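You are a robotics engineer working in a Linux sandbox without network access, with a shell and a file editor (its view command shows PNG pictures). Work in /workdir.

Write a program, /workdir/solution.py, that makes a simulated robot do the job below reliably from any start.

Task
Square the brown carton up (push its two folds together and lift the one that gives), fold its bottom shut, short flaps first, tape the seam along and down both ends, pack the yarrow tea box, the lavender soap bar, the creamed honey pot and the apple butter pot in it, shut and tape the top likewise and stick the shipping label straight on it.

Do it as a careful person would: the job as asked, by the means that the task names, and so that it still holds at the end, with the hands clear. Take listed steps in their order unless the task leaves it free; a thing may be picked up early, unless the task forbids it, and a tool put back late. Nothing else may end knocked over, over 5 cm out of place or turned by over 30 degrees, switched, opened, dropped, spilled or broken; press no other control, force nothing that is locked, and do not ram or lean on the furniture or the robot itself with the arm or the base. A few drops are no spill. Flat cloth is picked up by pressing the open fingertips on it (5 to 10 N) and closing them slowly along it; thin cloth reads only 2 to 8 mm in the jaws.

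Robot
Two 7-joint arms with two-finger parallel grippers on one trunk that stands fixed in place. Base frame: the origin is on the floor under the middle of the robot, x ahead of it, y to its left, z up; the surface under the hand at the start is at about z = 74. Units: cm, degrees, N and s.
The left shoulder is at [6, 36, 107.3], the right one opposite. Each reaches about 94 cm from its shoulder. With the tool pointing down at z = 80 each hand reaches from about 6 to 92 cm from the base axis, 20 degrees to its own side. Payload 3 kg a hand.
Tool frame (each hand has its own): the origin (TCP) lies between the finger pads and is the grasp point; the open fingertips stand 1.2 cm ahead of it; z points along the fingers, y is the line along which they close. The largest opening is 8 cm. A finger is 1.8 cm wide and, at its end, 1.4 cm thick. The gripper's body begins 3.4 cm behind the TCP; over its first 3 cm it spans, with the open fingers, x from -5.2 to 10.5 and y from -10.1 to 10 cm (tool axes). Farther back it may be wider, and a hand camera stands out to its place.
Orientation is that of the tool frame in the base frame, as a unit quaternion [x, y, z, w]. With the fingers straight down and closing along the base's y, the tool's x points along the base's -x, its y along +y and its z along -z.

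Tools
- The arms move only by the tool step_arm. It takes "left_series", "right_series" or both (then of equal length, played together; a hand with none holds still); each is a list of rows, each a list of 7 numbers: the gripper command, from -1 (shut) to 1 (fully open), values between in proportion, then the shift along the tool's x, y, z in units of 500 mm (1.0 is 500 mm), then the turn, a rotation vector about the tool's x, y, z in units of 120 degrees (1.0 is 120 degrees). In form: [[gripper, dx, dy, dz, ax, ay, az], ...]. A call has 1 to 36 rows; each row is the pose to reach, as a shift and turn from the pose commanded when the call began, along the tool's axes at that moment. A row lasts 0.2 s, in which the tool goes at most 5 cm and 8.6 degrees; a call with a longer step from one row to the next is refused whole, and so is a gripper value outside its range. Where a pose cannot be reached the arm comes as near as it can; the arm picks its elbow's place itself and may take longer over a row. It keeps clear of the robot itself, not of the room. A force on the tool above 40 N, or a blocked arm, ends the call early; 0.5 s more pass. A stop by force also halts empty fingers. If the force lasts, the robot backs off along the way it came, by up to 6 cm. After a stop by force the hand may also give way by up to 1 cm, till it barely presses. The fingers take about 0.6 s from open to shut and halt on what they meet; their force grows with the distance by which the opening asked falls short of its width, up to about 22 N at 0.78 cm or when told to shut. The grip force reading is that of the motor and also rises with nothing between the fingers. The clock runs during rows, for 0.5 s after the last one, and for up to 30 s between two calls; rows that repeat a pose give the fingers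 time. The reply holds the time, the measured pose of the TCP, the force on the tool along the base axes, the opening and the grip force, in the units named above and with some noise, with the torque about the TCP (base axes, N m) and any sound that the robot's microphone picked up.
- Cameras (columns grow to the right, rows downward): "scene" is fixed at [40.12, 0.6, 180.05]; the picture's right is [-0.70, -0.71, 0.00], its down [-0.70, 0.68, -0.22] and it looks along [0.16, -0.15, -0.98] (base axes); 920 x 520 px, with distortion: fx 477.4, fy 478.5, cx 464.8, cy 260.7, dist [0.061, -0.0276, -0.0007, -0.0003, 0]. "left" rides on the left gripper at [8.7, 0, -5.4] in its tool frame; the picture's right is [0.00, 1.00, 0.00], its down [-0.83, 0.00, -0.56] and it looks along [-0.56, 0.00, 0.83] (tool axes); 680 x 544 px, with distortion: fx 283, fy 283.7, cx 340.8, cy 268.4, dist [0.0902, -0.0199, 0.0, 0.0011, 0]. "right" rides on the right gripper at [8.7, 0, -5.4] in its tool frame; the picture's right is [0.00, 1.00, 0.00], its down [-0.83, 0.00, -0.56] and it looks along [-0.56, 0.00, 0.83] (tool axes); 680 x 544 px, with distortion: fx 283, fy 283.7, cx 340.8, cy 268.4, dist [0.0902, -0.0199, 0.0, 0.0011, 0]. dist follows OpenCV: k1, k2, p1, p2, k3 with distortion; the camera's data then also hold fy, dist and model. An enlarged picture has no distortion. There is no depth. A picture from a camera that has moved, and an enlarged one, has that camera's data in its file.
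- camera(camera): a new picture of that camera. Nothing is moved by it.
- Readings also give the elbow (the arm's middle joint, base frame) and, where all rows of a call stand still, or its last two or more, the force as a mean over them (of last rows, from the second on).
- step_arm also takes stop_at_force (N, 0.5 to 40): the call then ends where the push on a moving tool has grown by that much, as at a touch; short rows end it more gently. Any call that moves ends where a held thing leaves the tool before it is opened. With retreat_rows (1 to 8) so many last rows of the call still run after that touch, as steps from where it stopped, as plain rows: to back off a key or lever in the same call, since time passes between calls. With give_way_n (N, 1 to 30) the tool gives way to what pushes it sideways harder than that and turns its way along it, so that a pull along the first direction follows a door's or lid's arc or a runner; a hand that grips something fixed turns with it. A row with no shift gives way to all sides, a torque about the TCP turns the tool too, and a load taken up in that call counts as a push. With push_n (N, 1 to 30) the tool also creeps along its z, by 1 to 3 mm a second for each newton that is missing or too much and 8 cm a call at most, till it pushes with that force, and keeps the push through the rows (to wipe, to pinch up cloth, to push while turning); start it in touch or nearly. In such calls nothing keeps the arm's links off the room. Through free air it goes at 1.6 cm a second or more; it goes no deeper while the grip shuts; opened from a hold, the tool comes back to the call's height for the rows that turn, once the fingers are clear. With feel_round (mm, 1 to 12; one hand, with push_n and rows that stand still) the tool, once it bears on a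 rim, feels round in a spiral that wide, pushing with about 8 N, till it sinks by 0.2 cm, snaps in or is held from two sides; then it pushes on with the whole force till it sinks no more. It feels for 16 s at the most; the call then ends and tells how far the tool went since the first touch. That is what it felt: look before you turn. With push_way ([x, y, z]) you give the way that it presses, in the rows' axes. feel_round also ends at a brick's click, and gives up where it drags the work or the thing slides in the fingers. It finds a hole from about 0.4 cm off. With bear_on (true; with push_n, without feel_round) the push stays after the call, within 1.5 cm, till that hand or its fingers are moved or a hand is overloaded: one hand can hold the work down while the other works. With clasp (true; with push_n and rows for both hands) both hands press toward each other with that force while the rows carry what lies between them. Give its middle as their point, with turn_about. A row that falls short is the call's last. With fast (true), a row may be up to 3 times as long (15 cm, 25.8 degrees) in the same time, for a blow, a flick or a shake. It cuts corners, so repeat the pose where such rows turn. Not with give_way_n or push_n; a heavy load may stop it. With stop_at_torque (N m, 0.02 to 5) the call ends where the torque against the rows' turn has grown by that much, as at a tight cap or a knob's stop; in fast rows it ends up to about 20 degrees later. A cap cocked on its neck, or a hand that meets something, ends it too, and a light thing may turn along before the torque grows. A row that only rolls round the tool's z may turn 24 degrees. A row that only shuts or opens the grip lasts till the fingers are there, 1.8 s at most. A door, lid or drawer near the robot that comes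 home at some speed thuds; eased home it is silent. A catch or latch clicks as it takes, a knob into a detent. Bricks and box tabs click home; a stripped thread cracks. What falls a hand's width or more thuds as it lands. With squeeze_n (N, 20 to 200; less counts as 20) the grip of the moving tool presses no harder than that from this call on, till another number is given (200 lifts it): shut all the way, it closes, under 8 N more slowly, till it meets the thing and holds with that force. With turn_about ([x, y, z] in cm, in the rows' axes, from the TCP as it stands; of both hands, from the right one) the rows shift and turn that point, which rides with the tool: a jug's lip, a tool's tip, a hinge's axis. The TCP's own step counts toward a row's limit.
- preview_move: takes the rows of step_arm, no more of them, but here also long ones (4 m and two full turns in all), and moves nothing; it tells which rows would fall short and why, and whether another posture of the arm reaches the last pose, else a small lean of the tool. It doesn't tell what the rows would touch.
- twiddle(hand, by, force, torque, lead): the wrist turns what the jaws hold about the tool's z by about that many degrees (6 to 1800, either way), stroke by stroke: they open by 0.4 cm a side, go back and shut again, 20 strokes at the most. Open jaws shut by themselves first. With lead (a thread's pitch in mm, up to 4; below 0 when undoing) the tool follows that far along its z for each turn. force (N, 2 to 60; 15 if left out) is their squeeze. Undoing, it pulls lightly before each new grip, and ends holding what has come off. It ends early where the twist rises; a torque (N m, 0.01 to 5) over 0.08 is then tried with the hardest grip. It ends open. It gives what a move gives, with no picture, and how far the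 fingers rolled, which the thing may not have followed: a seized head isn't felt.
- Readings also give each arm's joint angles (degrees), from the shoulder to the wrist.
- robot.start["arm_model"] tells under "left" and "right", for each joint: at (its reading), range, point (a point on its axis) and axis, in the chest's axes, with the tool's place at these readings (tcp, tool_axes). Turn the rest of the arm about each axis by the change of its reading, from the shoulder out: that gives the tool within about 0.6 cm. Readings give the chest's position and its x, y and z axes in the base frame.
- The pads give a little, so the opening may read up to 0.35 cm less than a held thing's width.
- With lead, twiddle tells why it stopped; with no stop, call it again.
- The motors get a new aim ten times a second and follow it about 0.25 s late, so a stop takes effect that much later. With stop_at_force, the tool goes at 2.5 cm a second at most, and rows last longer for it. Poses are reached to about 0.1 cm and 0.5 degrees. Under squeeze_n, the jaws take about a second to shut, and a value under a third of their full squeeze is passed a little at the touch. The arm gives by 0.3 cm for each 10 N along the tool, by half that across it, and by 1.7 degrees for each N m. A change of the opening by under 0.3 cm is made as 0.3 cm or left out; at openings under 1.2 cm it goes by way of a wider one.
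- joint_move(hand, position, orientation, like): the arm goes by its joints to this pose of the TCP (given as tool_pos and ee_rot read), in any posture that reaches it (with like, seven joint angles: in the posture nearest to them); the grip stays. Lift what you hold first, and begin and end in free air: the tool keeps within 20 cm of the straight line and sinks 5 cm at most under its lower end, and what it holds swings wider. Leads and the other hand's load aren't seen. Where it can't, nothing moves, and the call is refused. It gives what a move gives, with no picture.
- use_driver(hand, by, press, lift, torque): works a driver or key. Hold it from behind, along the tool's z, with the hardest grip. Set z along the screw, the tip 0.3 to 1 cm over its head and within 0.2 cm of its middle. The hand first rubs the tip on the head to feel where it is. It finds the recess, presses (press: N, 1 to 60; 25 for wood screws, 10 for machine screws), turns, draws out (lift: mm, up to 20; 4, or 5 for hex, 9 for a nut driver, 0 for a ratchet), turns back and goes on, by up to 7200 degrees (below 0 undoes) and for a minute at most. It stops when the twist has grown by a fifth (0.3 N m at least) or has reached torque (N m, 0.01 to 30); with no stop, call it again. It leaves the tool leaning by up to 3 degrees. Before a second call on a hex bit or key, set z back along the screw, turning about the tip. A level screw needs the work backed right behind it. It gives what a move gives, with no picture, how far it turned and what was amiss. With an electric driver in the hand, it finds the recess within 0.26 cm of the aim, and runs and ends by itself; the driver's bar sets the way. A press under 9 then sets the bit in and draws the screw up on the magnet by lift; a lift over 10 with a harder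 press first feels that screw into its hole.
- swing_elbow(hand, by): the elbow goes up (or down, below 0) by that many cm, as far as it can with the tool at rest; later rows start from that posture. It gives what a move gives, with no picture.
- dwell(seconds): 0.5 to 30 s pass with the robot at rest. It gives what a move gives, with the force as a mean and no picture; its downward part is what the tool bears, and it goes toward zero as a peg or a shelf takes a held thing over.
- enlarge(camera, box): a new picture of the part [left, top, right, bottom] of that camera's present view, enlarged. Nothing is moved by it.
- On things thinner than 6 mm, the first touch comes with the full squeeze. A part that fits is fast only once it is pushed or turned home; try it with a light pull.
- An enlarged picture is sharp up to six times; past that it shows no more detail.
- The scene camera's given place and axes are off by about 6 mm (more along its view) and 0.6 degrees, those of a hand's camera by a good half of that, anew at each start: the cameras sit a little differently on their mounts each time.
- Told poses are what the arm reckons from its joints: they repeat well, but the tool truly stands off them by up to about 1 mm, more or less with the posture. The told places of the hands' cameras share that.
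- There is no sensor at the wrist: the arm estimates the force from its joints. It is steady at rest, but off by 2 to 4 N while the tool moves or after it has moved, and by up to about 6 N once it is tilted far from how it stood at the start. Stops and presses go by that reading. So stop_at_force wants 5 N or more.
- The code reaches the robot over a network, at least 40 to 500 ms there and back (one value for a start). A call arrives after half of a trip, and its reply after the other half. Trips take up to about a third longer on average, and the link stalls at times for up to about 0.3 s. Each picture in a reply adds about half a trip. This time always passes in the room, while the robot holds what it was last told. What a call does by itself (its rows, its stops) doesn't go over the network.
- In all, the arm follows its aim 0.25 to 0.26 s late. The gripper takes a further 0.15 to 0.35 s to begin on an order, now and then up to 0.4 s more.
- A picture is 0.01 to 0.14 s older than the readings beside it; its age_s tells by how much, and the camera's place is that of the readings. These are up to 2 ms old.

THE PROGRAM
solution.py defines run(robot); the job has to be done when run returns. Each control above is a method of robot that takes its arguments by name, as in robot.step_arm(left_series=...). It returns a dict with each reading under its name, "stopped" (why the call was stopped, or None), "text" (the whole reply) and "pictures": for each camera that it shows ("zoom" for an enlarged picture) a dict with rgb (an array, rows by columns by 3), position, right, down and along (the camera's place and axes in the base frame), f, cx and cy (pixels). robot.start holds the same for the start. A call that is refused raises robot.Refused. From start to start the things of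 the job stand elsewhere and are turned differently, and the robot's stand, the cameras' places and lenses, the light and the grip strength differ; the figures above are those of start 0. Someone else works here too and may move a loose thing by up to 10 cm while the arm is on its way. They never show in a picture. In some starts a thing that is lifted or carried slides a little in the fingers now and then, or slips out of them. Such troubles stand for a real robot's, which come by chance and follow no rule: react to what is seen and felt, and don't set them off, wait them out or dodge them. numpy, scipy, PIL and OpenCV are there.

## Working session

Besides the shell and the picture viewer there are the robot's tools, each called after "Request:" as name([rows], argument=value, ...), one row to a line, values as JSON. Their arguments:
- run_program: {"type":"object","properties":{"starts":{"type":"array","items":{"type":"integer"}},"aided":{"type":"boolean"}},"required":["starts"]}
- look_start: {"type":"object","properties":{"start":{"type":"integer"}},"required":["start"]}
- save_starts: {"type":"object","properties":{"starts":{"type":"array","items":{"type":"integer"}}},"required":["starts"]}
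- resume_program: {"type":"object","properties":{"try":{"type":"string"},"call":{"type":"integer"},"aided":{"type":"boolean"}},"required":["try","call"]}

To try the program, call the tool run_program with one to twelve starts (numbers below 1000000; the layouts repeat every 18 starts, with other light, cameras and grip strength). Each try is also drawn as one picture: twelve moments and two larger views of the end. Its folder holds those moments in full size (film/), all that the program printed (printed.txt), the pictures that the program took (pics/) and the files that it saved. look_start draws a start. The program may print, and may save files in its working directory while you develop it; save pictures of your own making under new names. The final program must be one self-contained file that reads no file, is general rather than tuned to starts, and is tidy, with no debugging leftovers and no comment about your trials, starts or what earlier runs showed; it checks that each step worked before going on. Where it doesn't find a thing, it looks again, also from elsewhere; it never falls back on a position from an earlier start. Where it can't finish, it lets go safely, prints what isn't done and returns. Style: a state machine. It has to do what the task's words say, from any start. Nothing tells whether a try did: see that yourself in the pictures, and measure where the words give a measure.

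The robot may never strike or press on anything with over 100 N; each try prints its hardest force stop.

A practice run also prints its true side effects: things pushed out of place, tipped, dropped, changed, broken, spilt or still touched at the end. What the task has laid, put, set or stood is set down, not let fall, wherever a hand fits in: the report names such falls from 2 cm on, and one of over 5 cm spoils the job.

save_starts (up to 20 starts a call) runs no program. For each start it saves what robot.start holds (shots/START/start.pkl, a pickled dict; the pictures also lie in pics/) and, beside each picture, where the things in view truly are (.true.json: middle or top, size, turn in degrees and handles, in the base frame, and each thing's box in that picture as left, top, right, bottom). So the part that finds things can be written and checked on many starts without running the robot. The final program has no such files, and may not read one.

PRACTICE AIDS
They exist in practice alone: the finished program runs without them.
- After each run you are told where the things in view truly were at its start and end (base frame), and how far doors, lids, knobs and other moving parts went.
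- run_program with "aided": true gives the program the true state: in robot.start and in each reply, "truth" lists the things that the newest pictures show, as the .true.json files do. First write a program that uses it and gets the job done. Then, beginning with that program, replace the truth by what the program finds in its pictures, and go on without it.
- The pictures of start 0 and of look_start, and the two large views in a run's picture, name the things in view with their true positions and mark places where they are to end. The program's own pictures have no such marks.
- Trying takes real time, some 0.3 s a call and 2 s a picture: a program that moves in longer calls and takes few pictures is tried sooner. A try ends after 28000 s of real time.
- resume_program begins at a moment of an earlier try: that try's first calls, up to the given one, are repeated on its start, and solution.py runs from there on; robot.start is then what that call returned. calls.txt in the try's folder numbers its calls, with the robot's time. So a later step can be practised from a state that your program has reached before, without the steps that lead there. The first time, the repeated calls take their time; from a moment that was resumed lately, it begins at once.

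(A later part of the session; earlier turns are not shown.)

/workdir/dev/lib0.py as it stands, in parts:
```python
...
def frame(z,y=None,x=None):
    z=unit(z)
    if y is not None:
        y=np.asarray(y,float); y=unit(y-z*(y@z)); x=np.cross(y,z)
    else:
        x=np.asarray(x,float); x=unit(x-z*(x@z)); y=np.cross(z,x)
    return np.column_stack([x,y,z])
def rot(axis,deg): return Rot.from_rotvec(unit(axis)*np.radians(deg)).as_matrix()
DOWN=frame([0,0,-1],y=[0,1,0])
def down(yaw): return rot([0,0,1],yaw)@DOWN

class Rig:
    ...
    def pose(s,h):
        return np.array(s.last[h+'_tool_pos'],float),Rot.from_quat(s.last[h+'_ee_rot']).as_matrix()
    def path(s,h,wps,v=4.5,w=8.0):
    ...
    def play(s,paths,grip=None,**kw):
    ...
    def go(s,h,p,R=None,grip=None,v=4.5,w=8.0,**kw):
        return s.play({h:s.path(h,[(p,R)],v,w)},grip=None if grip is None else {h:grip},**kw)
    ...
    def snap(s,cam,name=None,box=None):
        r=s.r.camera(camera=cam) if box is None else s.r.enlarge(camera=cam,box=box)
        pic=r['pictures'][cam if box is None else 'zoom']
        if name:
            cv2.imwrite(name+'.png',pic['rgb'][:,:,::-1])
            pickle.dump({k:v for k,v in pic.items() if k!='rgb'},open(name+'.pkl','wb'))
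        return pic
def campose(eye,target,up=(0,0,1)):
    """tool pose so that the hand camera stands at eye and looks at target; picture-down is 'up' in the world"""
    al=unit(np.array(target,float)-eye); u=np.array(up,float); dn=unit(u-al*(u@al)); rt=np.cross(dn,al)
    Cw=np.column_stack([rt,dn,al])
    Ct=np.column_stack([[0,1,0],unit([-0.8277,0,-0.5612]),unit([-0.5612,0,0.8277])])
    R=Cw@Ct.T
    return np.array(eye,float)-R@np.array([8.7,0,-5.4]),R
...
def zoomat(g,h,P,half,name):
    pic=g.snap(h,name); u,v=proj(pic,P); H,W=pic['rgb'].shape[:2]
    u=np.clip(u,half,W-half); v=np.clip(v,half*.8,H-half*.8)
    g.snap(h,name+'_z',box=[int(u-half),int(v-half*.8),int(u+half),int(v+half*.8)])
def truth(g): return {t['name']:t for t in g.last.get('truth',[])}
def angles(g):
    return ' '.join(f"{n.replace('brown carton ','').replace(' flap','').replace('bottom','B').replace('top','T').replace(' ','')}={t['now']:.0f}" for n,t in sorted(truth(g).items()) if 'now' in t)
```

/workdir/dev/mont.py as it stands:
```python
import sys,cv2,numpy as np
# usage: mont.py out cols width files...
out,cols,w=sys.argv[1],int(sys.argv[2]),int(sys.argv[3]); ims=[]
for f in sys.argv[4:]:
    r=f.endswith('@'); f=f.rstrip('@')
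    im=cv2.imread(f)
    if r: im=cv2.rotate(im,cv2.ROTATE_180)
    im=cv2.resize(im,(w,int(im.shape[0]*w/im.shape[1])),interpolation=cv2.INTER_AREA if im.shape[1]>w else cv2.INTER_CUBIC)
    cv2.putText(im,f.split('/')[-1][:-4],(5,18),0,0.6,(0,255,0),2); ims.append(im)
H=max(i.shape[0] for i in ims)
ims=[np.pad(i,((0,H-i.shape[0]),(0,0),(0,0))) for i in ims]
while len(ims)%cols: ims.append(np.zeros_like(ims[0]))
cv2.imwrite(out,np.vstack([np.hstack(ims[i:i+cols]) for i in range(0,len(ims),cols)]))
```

Request:
run_program(starts=[11], aided=true)

```text
start 11: the program ran to its end; ended at 29 s after 17 calls; force stops 1, the hardest at 43 N; side effects: none; picture: runs/009_start11/film.png
truly, at the start (base frame, cm): brown carton middle [58.7, -9.7, 74.2], turned -85.0 degrees; yarrow tea box middle [61.8, 33.3, 75.8], turned 178.0 degrees; brown carton inside top [54.3, -10.1, 82.8], turned -85.0 degrees; lavender soap bar middle [71.1, 12.4, 75.3], turned 124.0 degrees; creamed honey pot middle [52.0, 14.6, 76.0], turned 72.0 degrees; apple butter pot middle [50.4, 30.9, 76.0], turned 98.0 degrees; shipping label middle [85.3, 16.8, 81.5], turned -74.0 degrees; brown carton back wall middle [60.1, -26.7, 75.2], turned to 178.0 degrees (shut 90.0, open 0.0); brown carton left wall middle [58.4, -6.2, 74.9], turned to 2.0 degrees (shut 90.0, open 0.0); brown carton back top flap middle [69.4, -25.9, 75.2], turned to 0.0 degrees (shut 90.0, open 0.0); brown carton front top flap middle [68.1, -9.0, 74.2], turned to 0.0 degrees (shut 90.0, open 0.0); brown carton back bottom flap middle [50.7, -27.4, 75.2], turned to 0.0 degrees (shut 90.0, open 0.0); brown carton left top flap middle [67.4, -5.5, 74.9], turned to 0.0 degrees (shut 90.0, open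 0.0); brown carton right wall middle [60.4, -30.2, 74.5], turned to 2.0 degrees (shut 90.0, open 0.0); brown carton front bottom flap middle [49.4, -10.5, 74.2], turned to 0.0 degrees (shut 90.0, open 0.0); brown carton left bottom flap middle [49.5, -7.0, 74.9], turned to 0.0 degrees (shut 90.0, open 0.0)
truly, at the end (base frame, cm): brown carton middle [58.7, -7.8, 74.2], turned -86.0 degrees; brown carton inside top [54.3, -8.1, 82.8], turned -86.0 degrees; lavender soap bar middle [71.1, 12.4, 75.3], turned 124.0 degrees; creamed honey pot middle [52.0, 14.6, 76.0], turned 72.0 degrees; shipping label middle [85.3, 16.8, 81.5], turned -74.0 degrees; brown carton left wall middle [58.4, -4.3, 74.9], turned to 2.0 degrees (shut 90.0, open 0.0); brown carton left bottom flap middle [49.5, -5.0, 74.8], turned to 0.2 degrees (shut 90.0, open 0.0); brown carton left top flap middle [67.4, -3.6, 74.8], turned to 0.2 degrees (shut 90.0, open 0.0); brown carton front bottom flap middle [49.3, -8.5, 74.2], turned to 0.1 degrees (shut 90.0, open 0.0); brown carton front top flap middle [68.1, -7.0, 74.2], turned to 0.1 degrees (shut 90.0, open 0.0); red tape gun middle [65.4, -54.6, 76.9], turned 10.0 degrees; brown carton right wall middle [60.3, -28.2, 74.5], turned to 2.0 degrees (shut 90.0, open 0.0); brown carton back wall middle [60.0, -24.7, 75.2], turned to 178.0 degrees (shut 90.0, open 0.0); brown carton right top flap middle [69.3, -27.5, 74.5], turned to -0.0 degrees (shut 90.0, open 0.0); brown carton right bottom flap middle [51.3, -28.9, 74.5], turned to -0.0 degrees (shut 90.0, open 0.0); brown carton back top flap middle [69.4, -24.0, 75.1], turned to 0.4 degrees (shut 90.0, open 0.0)
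truly, parts that move: brown carton back wall turns from 90 (shut) to 0 (open) degrees: 178 at the start, 177.9 to 178 on the way, 178 at the end; brown carton left wall turns from 90 (shut) to 0 (open) degrees: 2 at the start, 2 to 2.1 on the way, 2 at the end; brown carton back top flap turns from 90 (shut) to 0 (open) degrees: 0 at the start, 0 to 0.4 on the way, 0.4 at the end; brown carton front top flap turns from 90 (shut) to 0 (open) degrees: 0 at the start, 0 to 0.1 on the way, 0.1 at the end; brown carton back bottom flap turns from 90 (shut) to 0 (open) degrees: 0 at the start, 0 to 0.4 on the way, 0.4 at the end; brown carton left top flap turns from 90 (shut) to 0 (open) degrees: 0 at the start, 0 to 0.2 on the way, 0.2 at the end; brown carton right wall turns from 90 (shut) to 0 (open) degrees: 2 at the start, 2 to 2.1 on the way, 2 at the end; brown carton front bottom flap turns from 90 (shut) to 0 (open) degrees: 0 at the start, 0 to 0.1 on the way, 0.1 at the end
inner finger up? [-0.08525118  0.97442545  0.20791169]
down t 4.7 
   left: p=[57.57, 3.75, 75.45] cmd=[57.52, 3.75, 75.4] F=[-0.1, 2.5, 1.3] M=[-0.29, 0.0, -0.09] w=5.2 gf=0.2 q=[20.1, 41.0, 11.3, 111.5, -15.7, 28.9, -42.6] 
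   right: p=[61.03, -35.74, 76.57] cmd=[60.98, -35.75, 76.5] F=[-1.4, 0.8, 1.6] M=[-0.35, -0.23, 0.13] w=7.99 gf=0.1 q=[-4.5, 33.0, 3.6, 123.2, 22.4, 26.9, -26.5]
STOPPED stopped in row 10 (right hand): the force on the tool changed by as much as was asked; the commanded pose now lies on the row's line, as far along as the tool got
touch t 8.1 
   left: p=[57.56, 3.87, 75.41] cmd=[57.52, 3.75, 75.4] F=[0.1, 3.1, 1.4] M=[-0.26, 0.03, -0.12] w=5.2 gf=0.1 q=[20.0, 40.9, 11.3, 111.6, -15.8, 28.8, -42.7] 
   right: p=[60.81, -34.23, 76.51] cmd=[60.81, -34.23, 76.51] F=[0.4, -0.9, -0.1] M=[-0.12, -0.19, 0.08] w=7.99 gf=0.0 q=[-3.2, 32.8, 4.0, 123.8, 22.5, 26.2, -25.2]
backB=0 backT=0 backwall=178 frontB=0 frontT=0 leftB=0 leftT=0 leftwall=2 rightB=-0 rightwall=2 {'name': 'brown carton', 'centre': [58.7, -8.9, 74.2], 'size': [24.0, 10.1, 0.4], 'yaw': -85.0, 'tilt': 0, 'foot_top_z': [74.0, 74.3]}
10 FL [-0.3, 4.9, 1.7] FR [0.2, -1.8, -1.9] backB=0 backT=0 backwall=178 frontB=0 frontT=0 leftB=0 leftT=0 leftwall=2 rightB=-0 rightwall=2 [58.7, -8.9, 74.9] 3
20 FL [-1.2, 9.0, 2.5] FR [0.9, -7.3, 0.1] backB=0 backT=0 backwall=178 frontB=0 frontT=0 leftB=0 leftT=0 leftwall=2 rightB=-0 rightwall=2 [58.7, -8.6, 75.7] 7
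30 FL [-2.2, 14.1, 3.6] FR [0.6, -14.6, 1.6] backB=0 backT=0 backwall=178 frontB=0 frontT=-0 leftB=0 leftT=0 leftwall=2 rightB=-0 rightwall=2 [58.7, -8.2, 76.6] 11
40 FL [-3.1, 22.6, 5.9] FR [3.4, -25.6, 5.4] backB=0 backT=0 backwall=178 frontB=-0 frontT=-0 leftB=0 leftT=0 leftwall=2 rightB=-0 rightwall=2 [58.7, -7.6, 77.3] 15
STOPPED stopped in row 6 (right hand): the force on the tool passed its limit at 43 N (the readings are from after the stop); the commanded pose is now the measured one
50 FL [0.2, 0.8, 2.3] FR [-0.7, -0.2, 1.3] backT=0 backwall=178 frontB=0 frontT=0 leftB=0 leftT=0 leftwall=2 rightB=-0 rightwall=2 [58.7, -7.8, 74.1] 0
backT=0 backwall=178 frontB=0 frontT=0 leftB=0 leftT=0 leftwall=2 rightB=-0 rightT=-0 rightwall=2
backT=0 backwall=178 frontB=0 frontT=0 leftB=0 leftT=0 leftwall=2 rightB=-0 rightT=-0 rightwall=2
```

```bash
cd /workdir/runs/009_start11; ls film; python3 ../../dev/mont.py /workdir/dev/t.jpg 2 800 s0.png r0.png film/06*.png film/07*.png film/08*.png l1.png
```

```text
00_0s.png
01_5s.png
02_5s.png
03_10s.png
04_16s.png
05_16s.png
06_18s.png
07_18s.png
08_28s.png
09_29s.png
10_29s.png
11_29s.png
```

View /workdir/dev/t.jpg

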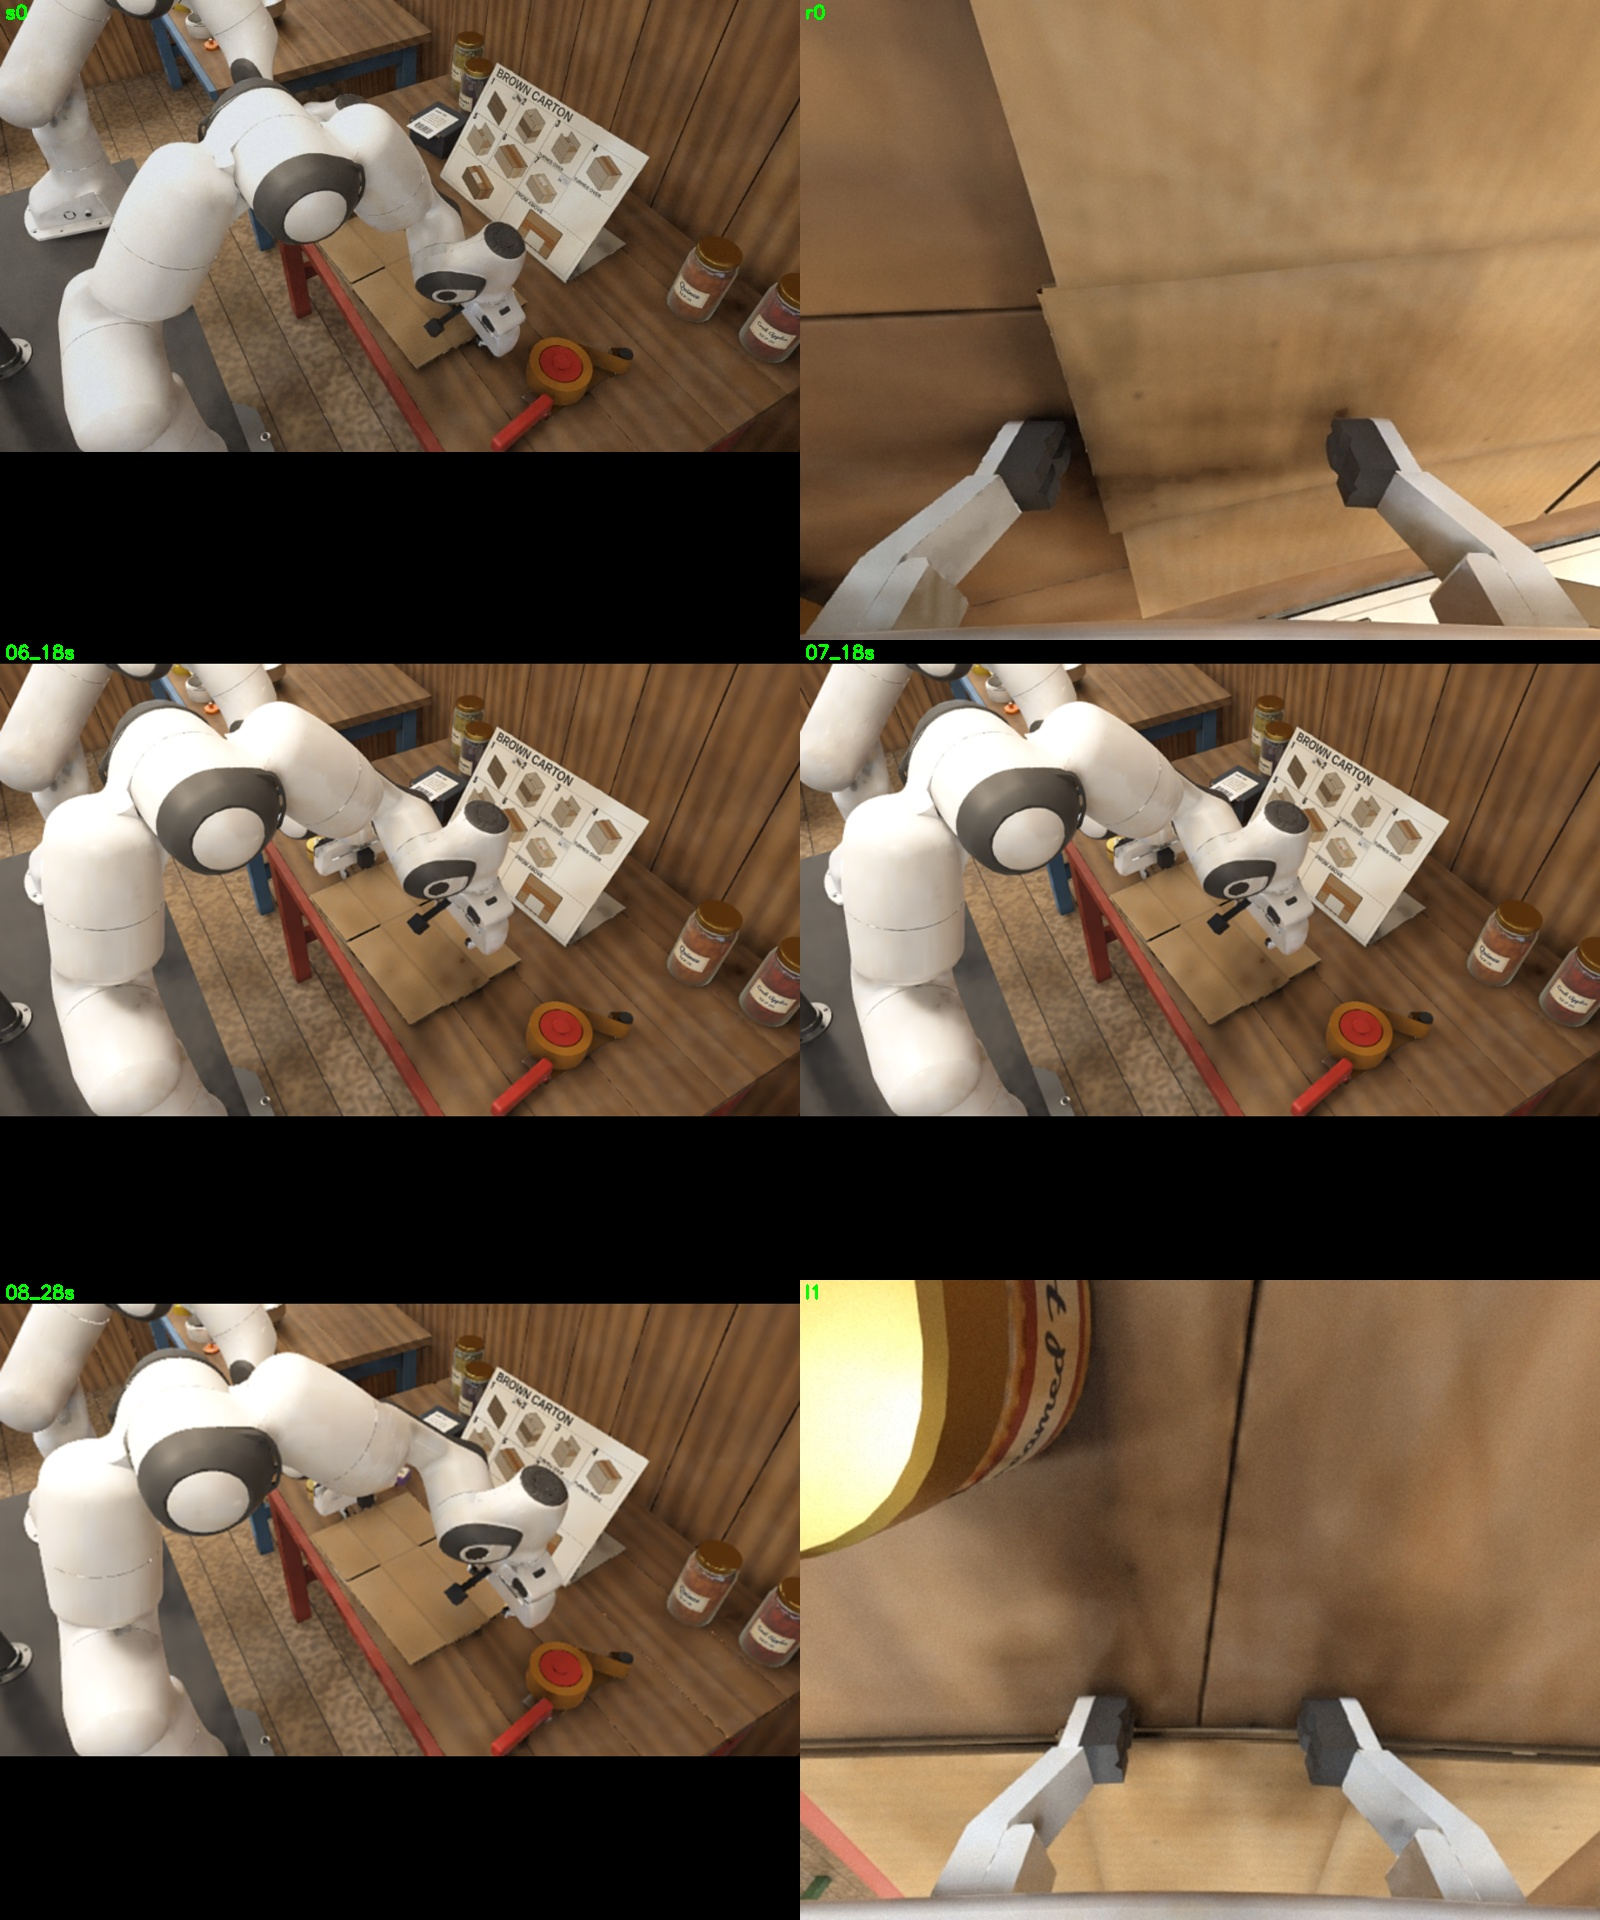

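```bash
cd /workdir; cat >> dev/lib0.py <<'EOF'
Z=np.array([0,0,1.])
def carton(g):
    T=truth(g); c=np.array(T['brown carton']['centre']); yaw=T['brown carton']['yaw']
    e=rot(Z,yaw)@[1,0,0]; return c,e,np.cross(Z,e)
def hold(g,hands=('left','right'),n=3):
    return g.play({h:[g.cmd[h]]*n for h in hands})
def FF(g): return f"FL {g.last['left_ft_force']} FR {g.last['right_ft_force']}"
EOF
cat > solution.py <<'EOF'
import sys; sys.path.insert(0,'/workdir/dev')
from lib0 import *
def run(robot):
    g=Rig(robot)
    c,e,f=carton(g); c[2]=74
    RL=frame(-Z+0.12*e,x=-e)
    RR=frame(-Z-0.25*e,x=-e)
    tipL=np.array([-0.9,0,1.2]); tipR=np.array([0.9,0,1.2])
    first=True
    for hA,hC in ((0.35,0.95),(0.35,1.15),(0.35,0.75),(0.55,0.95)):
        c,e,f=carton(g); c[2]=74; A=c-12*e; C=c+29*e
        pl=A-0.4*e+Z*hA-RL@tipL; pr=C+0.4*e+Z*hC-RR@tipR
        if first:
            g.play({'left':g.path('left',[(pl+Z*12,RL)]),'right':g.path('right',[(pr+Z*12,RR)])},grip={'left':0.3,'right':0.3})
        g.play({'left':g.path('left',[(pl,RL)],v=2),'right':g.path('right',[(pr,RR)],v=2)}); hold(g)
        if first: g.snap('left','l0'); g.snap('right','r0'); zoomat(g,'left',A+Z*.5,100,'lz')
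        first=False
        print('variant',hA,hC,FF(g))
        for d in (0.7,1.1,1.5,1.9,2.3,2.7):
            g.go('right',pr-d*e,RR,v=0.2); hold(g)
            T=truth(g); print(d,FF(g),'dev',np.round((g.pose('left')[0]-pl)@e,2),np.round((g.pose('right')[0]-g.cmd['right'][0])@e,2),T['brown carton left wall']['now'],T['brown carton']['centre'])
            if abs(g.last['right_ft_force'][1])>27 or T['brown carton left wall']['now']>6: break
        g.play({'left':g.path('left',[(pl-e,RL)],v=.5),'right':g.path('right',[(pr+e,RR)],v=.5)}); print(angles(g))
EOF
```

```text
(no output)
```

Request:
run_program(starts=[11], aided=true)

```text
start 11: the program ran to its end; ended at 85 s after 65 calls; force stops 0; side effects: none; picture: runs/010_start11/film.png
truly, at the start (base frame, cm): brown carton middle [58.7, -9.7, 74.2], turned -85.0 degrees; yarrow tea box middle [61.8, 33.3, 75.8], turned 178.0 degrees; brown carton inside top [54.3, -10.1, 82.8], turned -85.0 degrees; lavender soap bar middle [71.1, 12.4, 75.3], turned 124.0 degrees; creamed honey pot middle [52.0, 14.6, 76.0], turned 72.0 degrees; apple butter pot middle [50.4, 30.9, 76.0], turned 98.0 degrees; shipping label middle [85.3, 16.8, 81.5], turned -74.0 degrees; brown carton back wall middle [60.1, -26.7, 75.2], turned to 178.0 degrees (shut 90.0, open 0.0); brown carton left wall middle [58.4, -6.2, 74.9], turned to 2.0 degrees (shut 90.0, open 0.0); brown carton back top flap middle [69.4, -25.9, 75.2], turned to 0.0 degrees (shut 90.0, open 0.0); brown carton front top flap middle [68.1, -9.0, 74.2], turned to 0.0 degrees (shut 90.0, open 0.0); brown carton back bottom flap middle [50.7, -27.4, 75.2], turned to 0.0 degrees (shut 90.0, open 0.0); brown carton left top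 flap middle [67.4, -5.5, 74.9], turned to 0.0 degrees (shut 90.0, open 0.0); brown carton right wall middle [60.4, -30.2, 74.5], turned to 2.0 degrees (shut 90.0, open 0.0); brown carton front bottom flap middle [49.4, -10.5, 74.2], turned to 0.0 degrees (shut 90.0, open 0.0); brown carton left bottom flap middle [49.5, -7.0, 74.9], turned to 0.0 degrees (shut 90.0, open 0.0)
truly, at the end (base frame, cm): brown carton middle [58.2, -4.2, 74.2], turned -85.0 degrees; creamed honey pot middle [52.0, 14.6, 76.0], turned 72.0 degrees; shipping label middle [85.3, 16.8, 81.5], turned -74.0 degrees; brown carton left wall middle [57.9, -0.7, 74.9], turned to 2.0 degrees (shut 90.0, open 0.0); brown carton left bottom flap middle [49.0, -1.6, 74.9], turned to 0.0 degrees (shut 90.0, open 0.0); brown carton left top flap middle [66.9, 0.1, 74.9], turned to 0.0 degrees (shut 90.0, open 0.0); brown carton right bottom flap middle [51.1, -25.5, 74.5], turned to -0.0 degrees (shut 90.0, open 0.0); brown carton back wall middle [59.8, -21.2, 75.2], turned to 178.0 degrees (shut 90.0, open 0.0); brown carton front bottom flap middle [48.9, -5.1, 74.2], turned to 0.0 degrees (shut 90.0, open 0.0); brown carton front top flap middle [67.6, -3.4, 74.2], turned to 0.0 degrees (shut 90.0, open 0.0); brown carton back bottom flap middle [50.4, -22.0, 75.2], turned to 0.0 degrees (shut 90.0, open 0.0); red tape gun middle [65.4, -54.6, 76.9], turned 10.0 degrees; brown carton back top flap middle [69.1, -20.3, 75.2], turned to 0.0 degrees (shut 90.0, open 0.0); label feeder middle [87.8, 17.5, 77.7], turned -74.0 degrees; carton leaflet middle [92.3, -14.6, 87.3], turned -84.0 degrees
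truly, parts that move: brown carton back wall turns from 90 (shut) to 0 (open) degrees: 178 at the start, 177 to 178 on the way, 178 at the end; brown carton left wall turns from 90 (shut) to 0 (open) degrees: 2 at the start, 2 to 3 on the way, 2 at the end; brown carton back top flap turns from 90 (shut) to 0 (open) degrees: 0 at the start, 0 to 0 on the way, 0 at the end; brown carton front top flap turns from 90 (shut) to 0 (open) degrees: 0 at the start, 0 to 0 on the way, 0 at the end; brown carton back bottom flap turns from 90 (shut) to 0 (open) degrees: 0 at the start, 0 to 0 on the way, 0 at the end; brown carton left top flap turns from 90 (shut) to 0 (open) degrees: 0 at the start, 0 to 0 on the way, 0 at the end; brown carton right wall turns from 90 (shut) to 0 (open) degrees: 2 at the start, 2 to 3 on the way, 2 at the end; brown carton front bottom flap turns from 90 (shut) to 0 (open) degrees: 0 at the start, 0 to 0 on the way, 0 at the end
] dev -0.01 -0.02 2.0 [58.6, -9.3, 74.2]
1.1 FL [0.0, 4.8, 1.3] FR [-0.1, -3.0, -0.6] dev -0.11 0.14 2.0 [58.6, -9.1, 74.2]
1.5 FL [-0.3, 8.1, 2.1] FR [0.4, -6.9, 0.1] dev -0.26 0.33 2.0 [58.6, -9.0, 74.2]
1.9 FL [-1.2, 12.1, 3.3] FR [1.5, -10.8, -0.8] dev -0.44 0.54 2.1 [58.7, -8.8, 74.2]
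2.3 FL [-1.3, 15.2, 3.9] FR [1.1, -15.1, 0.6] dev -0.61 0.76 2.2 [58.7, -8.6, 74.2]
2.7 FL [-2.2, 19.0, 4.7] FR [2.1, -20.0, -0.2] dev -0.79 0.97 2.3 [58.7, -8.4, 74.2]
backwall=178 frontB=0 frontT=0 leftB=0 leftT=0 leftwall=2 rightB=-0 rightT=-0 rightwall=2
variant 0.35 1.15 FL [-0.1, 0.4, 1.9] FR [-0.2, 0.2, 0.3]
0.7 FL [0.0, 0.5, 1.9] FR [0.6, 0.0, -0.7] dev 0.0 0.05 2.0 [58.6, -8.0, 74.2]
1.1 FL [-0.3, 3.0, 2.0] FR [1.2, -3.0, -0.5] dev -0.14 0.18 2.0 [58.6, -7.7, 74.2]
1.5 FL [-1.4, 7.0, 2.1] FR [0.2, -7.2, 0.1] dev -0.33 0.35 2.0 [58.5, -7.5, 74.2]
1.9 FL [-1.9, 11.1, 2.3] FR [0.8, -11.3, -1.0] dev -0.5 0.53 2.0 [58.5, -7.3, 74.2]
2.3 FL [-2.3, 15.0, 2.7] FR [0.6, -16.8, -1.6] dev -0.68 0.76 2.1 [58.5, -7.2, 74.2]
2.7 FL [-2.5, 18.2, 3.1] FR [2.3, -20.8, -0.1] dev -0.83 0.97 3.0 [58.6, -7.0, 74.2]
backwall=178 frontB=0 frontT=0 leftB=0 leftT=0 leftwall=2 rightB=-0 rightT=-0 rightwall=2
variant 0.35 0.75 FL [-0.6, 0.8, 0.7] FR [-0.2, 0.7, 0.8]
0.7 FL [-0.5, 0.7, 0.8] FR [0.6, -0.2, -0.7] dev -0.04 -0.01 2.0 [58.4, -6.5, 74.2]
1.1 FL [-0.7, 3.4, 0.8] FR [0.7, -3.8, -0.5] dev -0.16 0.15 2.0 [58.4, -6.3, 74.2]
1.5 FL [-1.1, 7.0, 1.0] FR [0.9, -7.0, -1.3] dev -0.32 0.33 2.0 [58.4, -6.1, 74.2]
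1.9 FL [-1.4, 10.6, 1.2] FR [1.1, -10.6, -0.4] dev -0.5 0.53 2.0 [58.4, -5.9, 74.2]
2.3 FL [-1.6, 14.3, 1.6] FR [1.7, -14.0, 0.1] dev -0.67 0.77 2.0 [58.4, -5.7, 74.2]
2.7 FL [-1.8, 18.8, 2.8] FR [2.4, -19.0, 1.1] dev -0.88 0.94 2.0 [58.4, -5.5, 74.2]
backwall=178 frontB=0 frontT=0 leftB=0 leftT=0 leftwall=2 rightB=-0 rightT=-0 rightwall=2
variant 0.55 0.95 FL [0.0, 1.2, 1.1] FR [0.4, 1.0, -0.6]
0.7 FL [0.0, 1.2, 1.0] FR [0.5, -1.5, -0.1] dev 0.02 0.02 2.0 [58.3, -5.2, 74.2]
1.1 FL [-0.6, 3.6, 1.2] FR [0.9, -4.3, -0.3] dev -0.11 0.09 2.0 [58.3, -4.9, 74.2]
1.5 FL [-0.9, 7.7, 1.7] FR [1.3, -8.1, -0.4] dev -0.33 0.32 2.0 [58.3, -4.7, 74.2]
1.9 FL [-1.5, 10.4, 2.0] FR [1.3, -11.1, 0.5] dev -0.45 0.55 2.0 [58.3, -4.6, 74.2]
2.3 FL [-1.9, 13.8, 2.4] FR [1.1, -14.2, 0.0] dev -0.61 0.74 2.0 [58.3, -4.4, 74.2]
2.7 FL [-2.5, 18.5, 3.4] FR [1.4, -19.4, 1.0] dev -0.83 0.95 2.2 [58.4, -4.2, 74.2]
backB=0 backwall=178 frontB=0 frontT=0 leftB=0 leftT=0 leftwall=2 rightB=-0 rightT=-0 rightwall=2
```

```bash
cd /workdir; cat > solution.py <<'EOF'
import sys; sys.path.insert(0,'/workdir/dev')
from lib0 import *
def run(robot):
    g=Rig(robot)
    c,e,f=carton(g); c[2]=74
    RL=frame(-Z+0.12*e,x=-e)
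    RR=frame(-Z+0.05*e,x=-e)
    tipL=np.array([-0.9,0,1.2]); tipR=np.array([0.9,0,1.2])
    hA,hC=0.25,0.4
    A=c-12*e; C=c+29*e
    pl=A-0.4*e+Z*hA-RL@tipL; pr=C+0.4*e+Z*hC-RR@tipR
    g.play({'left':g.path('left',[(pl+Z*12,RL)]),'right':g.path('right',[(pr+Z*12,RR)])},grip={'left':0.3,'right':0.3})
    g.play({'left':g.path('left',[(pl,RL)],v=2),'right':g.path('right',[(pr,RR)],v=2)}); hold(g)
    def rep(tag):
        T=truth(g); print(tag,FF(g),'dev',np.round((g.pose('left')[0]-pl)@e,2),np.round((g.pose('right')[0]-g.cmd['right'][0])@e,2),T['brown carton left wall']['now'],T['brown carton']['centre'],T['brown carton']['tilt'])
        return T['brown carton left wall']['now']
    for d,h in ((1.5,0),(1.9,0.7),(2.3,1.4),(2.7,2.1),(3.1,2.8),(3.5,3.5),(3.9,4.2)):
        g.go('right',pr-d*e+h*Z,RR,v=0.3); hold(g)
        a=rep((d,h))
        if a>6: break
    def arc(t): 
        t=np.radians(t); return pr-1.0*e-17*(1-np.cos(t))*e+17*(np.sin(t)-0.035)*Z+0.35*np.sin(t)*e
    for t in (25,30,35,40,45,50):
        g.go('right',arc(t),RR,v=0.5); hold(g); rep(t)
    g.snap('left','l1'); g.snap('right','r1');g.snap('scene','s1')
    for t in (45,40,35,30,25,20):
        g.go('right',arc(t)+0.3*e,RR,v=0.5); hold(g); rep(t)
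    g.go('right',arc(20)+e*3,RR,v=1); rep('off')
    robot.dwell(seconds=10); hold(g); rep('later'); print(angles(g))
EOF
```

```text
(no output)
```

Request:
run_program(starts=[11], aided=true)

```text
start 11: the program ran to its end; ended at 62 s after 39 calls; force stops 0; side effects: order carton left is still touched; picture: runs/011_start11/film.png
truly, at the start (base frame, cm): brown carton middle [58.7, -9.7, 74.2], turned -85.0 degrees; yarrow tea box middle [61.8, 33.3, 75.8], turned 178.0 degrees; brown carton inside top [54.3, -10.1, 82.8], turned -85.0 degrees; lavender soap bar middle [71.1, 12.4, 75.3], turned 124.0 degrees; creamed honey pot middle [52.0, 14.6, 76.0], turned 72.0 degrees; apple butter pot middle [50.4, 30.9, 76.0], turned 98.0 degrees; shipping label middle [85.3, 16.8, 81.5], turned -74.0 degrees; brown carton back wall middle [60.1, -26.7, 75.2], turned to 178.0 degrees (shut 90.0, open 0.0); brown carton left wall middle [58.4, -6.2, 74.9], turned to 2.0 degrees (shut 90.0, open 0.0); brown carton back top flap middle [69.4, -25.9, 75.2], turned to 0.0 degrees (shut 90.0, open 0.0); brown carton front top flap middle [68.1, -9.0, 74.2], turned to 0.0 degrees (shut 90.0, open 0.0); brown carton back bottom flap middle [50.7, -27.4, 75.2], turned to 0.0 degrees (shut 90.0, open 0.0); brown carton left top flap middle [67.4, -5.5, 74.9], turned to 0.0 degrees (shut 90.0, open 0.0); brown carton right wall middle [60.4, -30.2, 74.5], turned to 2.0 degrees (shut 90.0, open 0.0); brown carton front bottom flap middle [49.4, -10.5, 74.2], turned to 0.0 degrees (shut 90.0, open 0.0); brown carton left bottom flap middle [49.5, -7.0, 74.9], turned to 0.0 degrees (shut 90.0, open 0.0)
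truly, at the end (base frame, cm): brown carton middle [58.5, -9.3, 74.2], turned -85.0 degrees; brown carton inside top [54.0, -9.7, 82.8], turned -85.0 degrees; creamed honey pot middle [52.0, 14.6, 76.0], turned 72.0 degrees; shipping label middle [85.3, 16.8, 81.5], turned -74.0 degrees; brown carton left wall middle [58.1, -5.5, 76.7], turned to 14.9 degrees (shut 90.0, open 0.0); brown carton left top flap middle [67.1, -4.7, 76.7], turned to 0.0 degrees (shut 90.0, open 0.0); brown carton left bottom flap middle [49.2, -6.3, 76.7], turned to 0.0 degrees (shut 90.0, open 0.0); red tape gun middle [65.4, -54.6, 76.9], turned 10.0 degrees; brown carton right bottom flap middle [51.3, -30.3, 76.4], turned to -0.0 degrees (shut 90.0, open 0.0); brown carton back wall middle [59.9, -25.7, 78.9], turned to 165.1 degrees (shut 90.0, open 0.0); brown carton front top flap middle [67.8, -8.5, 74.2], turned to 0.1 degrees (shut 90.0, open 0.0); brown carton front bottom flap middle [49.1, -10.1, 74.2], turned to 0.0 degrees (shut 90.0, open 0.0); brown carton back top flap middle [69.3, -24.8, 78.9], turned to 0.0 degrees (shut 90.0, open 0.0); brown carton back bottom flap middle [50.6, -26.5, 78.9], turned to 0.0 degrees (shut 90.0, open 0.0); label feeder middle [87.8, 17.5, 77.7], turned -74.0 degrees; carton leaflet middle [92.3, -14.6, 87.3], turned -84.0 degrees
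truly, parts that move: brown carton back wall turns from 90 (shut) to 0 (open) degrees: 178 at the start, 129.7 to 178 on the way, 165.1 at the end; brown carton left wall turns from 90 (shut) to 0 (open) degrees: 2 at the start, 2 to 50.3 on the way, 14.9 at the end; brown carton back top flap turns from 90 (shut) to 0 (open) degrees: 0 at the start, 0 to 0 on the way, 0 at the end; brown carton front top flap turns from 90 (shut) to 0 (open) degrees: 0 at the start, 0 to 0.1 on the way, 0.1 at the end; brown carton back bottom flap turns from 90 (shut) to 0 (open) degrees: 0 at the start, 0 to 0 on the way, 0 at the end; brown carton left top flap turns from 90 (shut) to 0 (open) degrees: 0 at the start, 0 to 0 on the way, 0 at the end; brown carton right wall turns from 90 (shut) to 0 (open) degrees: 2 at the start, 2 to 50.3 on the way, 14.9 at the end; brown carton front bottom flap turns from 90 (shut) to 0 (open) degrees: 0 at the start, 0 to 0 on the way, 0 at the end
(1.5, 0) FL [-0.8, 8.8, 2.3] FR [1.0, -8.1, 0.3] dev -0.32 0.38 2.0 [58.5, -8.9, 74.2] 0
(1.9, 0.7) FL [-1.2, 13.0, 3.3] FR [1.3, -12.3, -0.3] dev -0.53 0.57 2.0 [58.5, -8.7, 74.4] 1
(2.3, 1.4) FL [-1.8, 15.1, 4.1] FR [1.2, -13.9, 0.7] dev -0.62 0.74 6.9 [58.5, -8.6, 74.2] 0
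25 FL [-0.8, 9.7, 3.1] FR [0.7, -4.6, 0.5] dev -0.33 0.28 18.6 [58.5, -9.0, 74.7] 3
30 FL [-0.8, 9.5, 3.0] FR [-0.4, -5.0, 0.1] dev -0.32 0.17 26.9 [58.5, -9.0, 74.4] 1
35 FL [-0.6, 8.4, 3.2] FR [-0.6, -3.1, 1.0] dev -0.26 0.16 34.0 [58.5, -9.1, 74.3] 0
40 FL [-0.7, 7.1, 2.8] FR [0.7, -2.8, -1.7] dev -0.23 0.15 39.8 [58.5, -9.2, 74.2] 0
45 FL [-0.6, 6.9, 2.7] FR [0.7, -4.2, -0.3] dev -0.22 0.13 45.1 [58.5, -9.2, 74.2] 0
50 FL [-0.6, 7.0, 2.7] FR [-0.4, -3.5, 1.9] dev -0.22 0.11 50.3 [58.5, -9.2, 74.2] 0
45 FL [-0.2, 5.4, 1.7] FR [-0.7, -0.8, 0.4] dev -0.08 0.03 44.8 [58.5, -9.3, 74.2] 0
40 FL [-0.1, 4.4, 1.4] FR [-0.8, -0.4, 0.6] dev -0.04 0.04 39.7 [58.5, -9.4, 74.2] 0
35 FL [0.1, 3.5, 1.6] FR [-0.1, -1.0, 2.5] dev -0.04 0.04 34.6 [58.5, -9.4, 74.2] 0
30 FL [0.2, 3.5, 1.7] FR [0.7, 0.0, 0.5] dev -0.04 -0.02 29.8 [58.5, -9.3, 74.2] 0
25 FL [0.2, 4.4, 1.5] FR [0.6, -2.9, 0.6] dev -0.06 0.03 22.9 [58.5, -9.3, 74.2] 0
20 FL [0.1, 3.4, 1.5] FR [-1.8, 0.7, 0.1] dev -0.04 0.02 17.9 [58.5, -9.3, 74.2] 0
off FL [0.0, 3.1, 1.7] FR [-0.1, 0.1, -0.2] dev -0.03 -0.02 14.9 [58.5, -9.3, 74.2] 0
later FL [0.1, 2.8, 1.5] FR [-0.5, -0.2, 0.0] dev -0.02 -0.0 14.9 [58.5, -9.3, 74.2] 0
backB=0 backT=0 backwall=165 frontB=0 frontT=0 leftB=0 leftT=0 leftwall=15 rightB=-0 rightT=-0 rightwall=15
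```

```bash
cd /workdir
cat > solution.py <<'EOF'
import sys; sys.path.insert(0,'/workdir/dev')
from lib0 import *
def run(robot):
    g=Rig(robot)
    P=np.array([52,-25,100.])
    p,R=campose(np.array([52,12,106.]),P+[0,0,6])
    g.play({'left':g.path('left',[(p,R)]),'right':g.path('right',[(P,DOWN)])})
    g.snap('left','a'); g.snap('left','az',box=[220,150,460,342])
    g.go('right',P,down(90)); g.snap('left','bz',box=[220,150,460,342])
    g.go('right',P,down(90),grip=-1); hold(g,['right'],5); g.snap('left','cz',box=[280,248,400,344])
    g.go('right',P,down(180)); g.snap('left','dz',box=[220,150,460,342])
    print(g.last['right_tool_pos'],g.last['right_joint angles'])
EOF
```

```text
(no output)
```

Request:
run_program(starts=[11])

```text
start 11: the program ran to its end; ended at 14 s after 10 calls; force stops 0; side effects: none; picture: runs/012_start11/film.png
truly, at the start (base frame, cm): brown carton middle [58.7, -9.7, 74.2], turned -85.0 degrees; yarrow tea box middle [61.8, 33.3, 75.8], turned 178.0 degrees; brown carton inside top [54.3, -10.1, 82.8], turned -85.0 degrees; lavender soap bar middle [71.1, 12.4, 75.3], turned 124.0 degrees; creamed honey pot middle [52.0, 14.6, 76.0], turned 72.0 degrees; apple butter pot middle [50.4, 30.9, 76.0], turned 98.0 degrees; shipping label middle [85.3, 16.8, 81.5], turned -74.0 degrees; brown carton back wall middle [60.1, -26.7, 75.2], turned to 178.0 degrees (shut 90.0, open 0.0); brown carton left wall middle [58.4, -6.2, 74.9], turned to 2.0 degrees (shut 90.0, open 0.0); brown carton back top flap middle [69.4, -25.9, 75.2], turned to 0.0 degrees (shut 90.0, open 0.0); brown carton front top flap middle [68.1, -9.0, 74.2], turned to 0.0 degrees (shut 90.0, open 0.0); brown carton back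 bottom flap middle [50.7, -27.4, 75.2], turned to 0.0 degrees (shut 90.0, open 0.0); brown carton left top flap middle [67.4, -5.5, 74.9], turned to 0.0 degrees (shut 90.0, open 0.0); brown carton right wall middle [60.4, -30.2, 74.5], turned to 2.0 degrees (shut 90.0, open 0.0); brown carton front bottom flap middle [49.4, -10.5, 74.2], turned to 0.0 degrees (shut 90.0, open 0.0); brown carton left bottom flap middle [49.5, -7.0, 74.9], turned to 0.0 degrees (shut 90.0, open 0.0)
truly, at the end (base frame, cm): brown carton inside top [54.3, -10.1, 82.8], turned -85.0 degrees; creamed honey pot middle [52.0, 14.6, 76.0], turned 72.0 degrees; apple butter pot middle [50.4, 30.9, 76.0], turned 98.0 degrees; shipping label middle [85.3, 16.8, 81.5], turned -74.0 degrees; brown carton back bottom flap middle [50.7, -27.4, 75.2], turned to 0.0 degrees (shut 90.0, open 0.0); brown carton back wall middle [60.1, -26.7, 75.2], turned to 178.0 degrees (shut 90.0, open 0.0); brown carton right bottom flap middle [51.4, -30.9, 74.5], turned to -0.0 degrees (shut 90.0, open 0.0); brown carton right wall middle [60.4, -30.2, 74.5], turned to 2.0 degrees (shut 90.0, open 0.0); brown carton front bottom flap middle [49.4, -10.5, 74.2], turned to 0.0 degrees (shut 90.0, open 0.0); brown carton back top flap middle [69.4, -25.9, 75.2], turned to 0.0 degrees (shut 90.0, open 0.0); brown carton left bottom flap middle [49.5, -7.0, 74.9], turned to 0.0 degrees (shut 90.0, open 0.0); brown carton right top flap middle [69.3, -29.4, 74.5], turned to -0.0 degrees (shut 90.0, open 0.0); brown carton left wall middle [58.4, -6.2, 74.9], turned to 2.0 degrees (shut 90.0, open 0.0); brown carton front top flap middle [68.1, -9.0, 74.2], turned to 0.0 degrees (shut 90.0, open 0.0); brown carton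 left top flap middle [67.4, -5.5, 74.9], turned to 0.0 degrees (shut 90.0, open 0.0); red tape gun middle [65.4, -54.6, 76.9], turned 10.0 degrees
truly, parts that move: brown carton back wall turns from 90 (shut) to 0 (open) degrees: 178 at the start, 178 to 178 on the way, 178 at the end; brown carton left wall turns from 90 (shut) to 0 (open) degrees: 2 at the start, 2 to 2 on the way, 2 at the end; brown carton back top flap turns from 90 (shut) to 0 (open) degrees: 0 at the start, 0 to 0 on the way, 0 at the end; brown carton front top flap turns from 90 (shut) to 0 (open) degrees: 0 at the start, 0 to 0 on the way, 0 at the end; brown carton back bottom flap turns from 90 (shut) to 0 (open) degrees: 0 at the start, 0 to 0 on the way, 0 at the end; brown carton left top flap turns from 90 (shut) to 0 (open) degrees: 0 at the start, 0 to 0 on the way, 0 at the end; brown carton right wall turns from 90 (shut) to 0 (open) degrees: 2 at the start, 2 to 2 on the way, 2 at the end; brown carton front bottom flap turns from 90 (shut) to 0 (open) degrees: 0 at the start, 0 to 0 on the way, 0 at the end
[51.98, -24.99, 100.03] [21.2, -7.5, -7.7, 138.5, -1.6, 48.8, -165.4]
```

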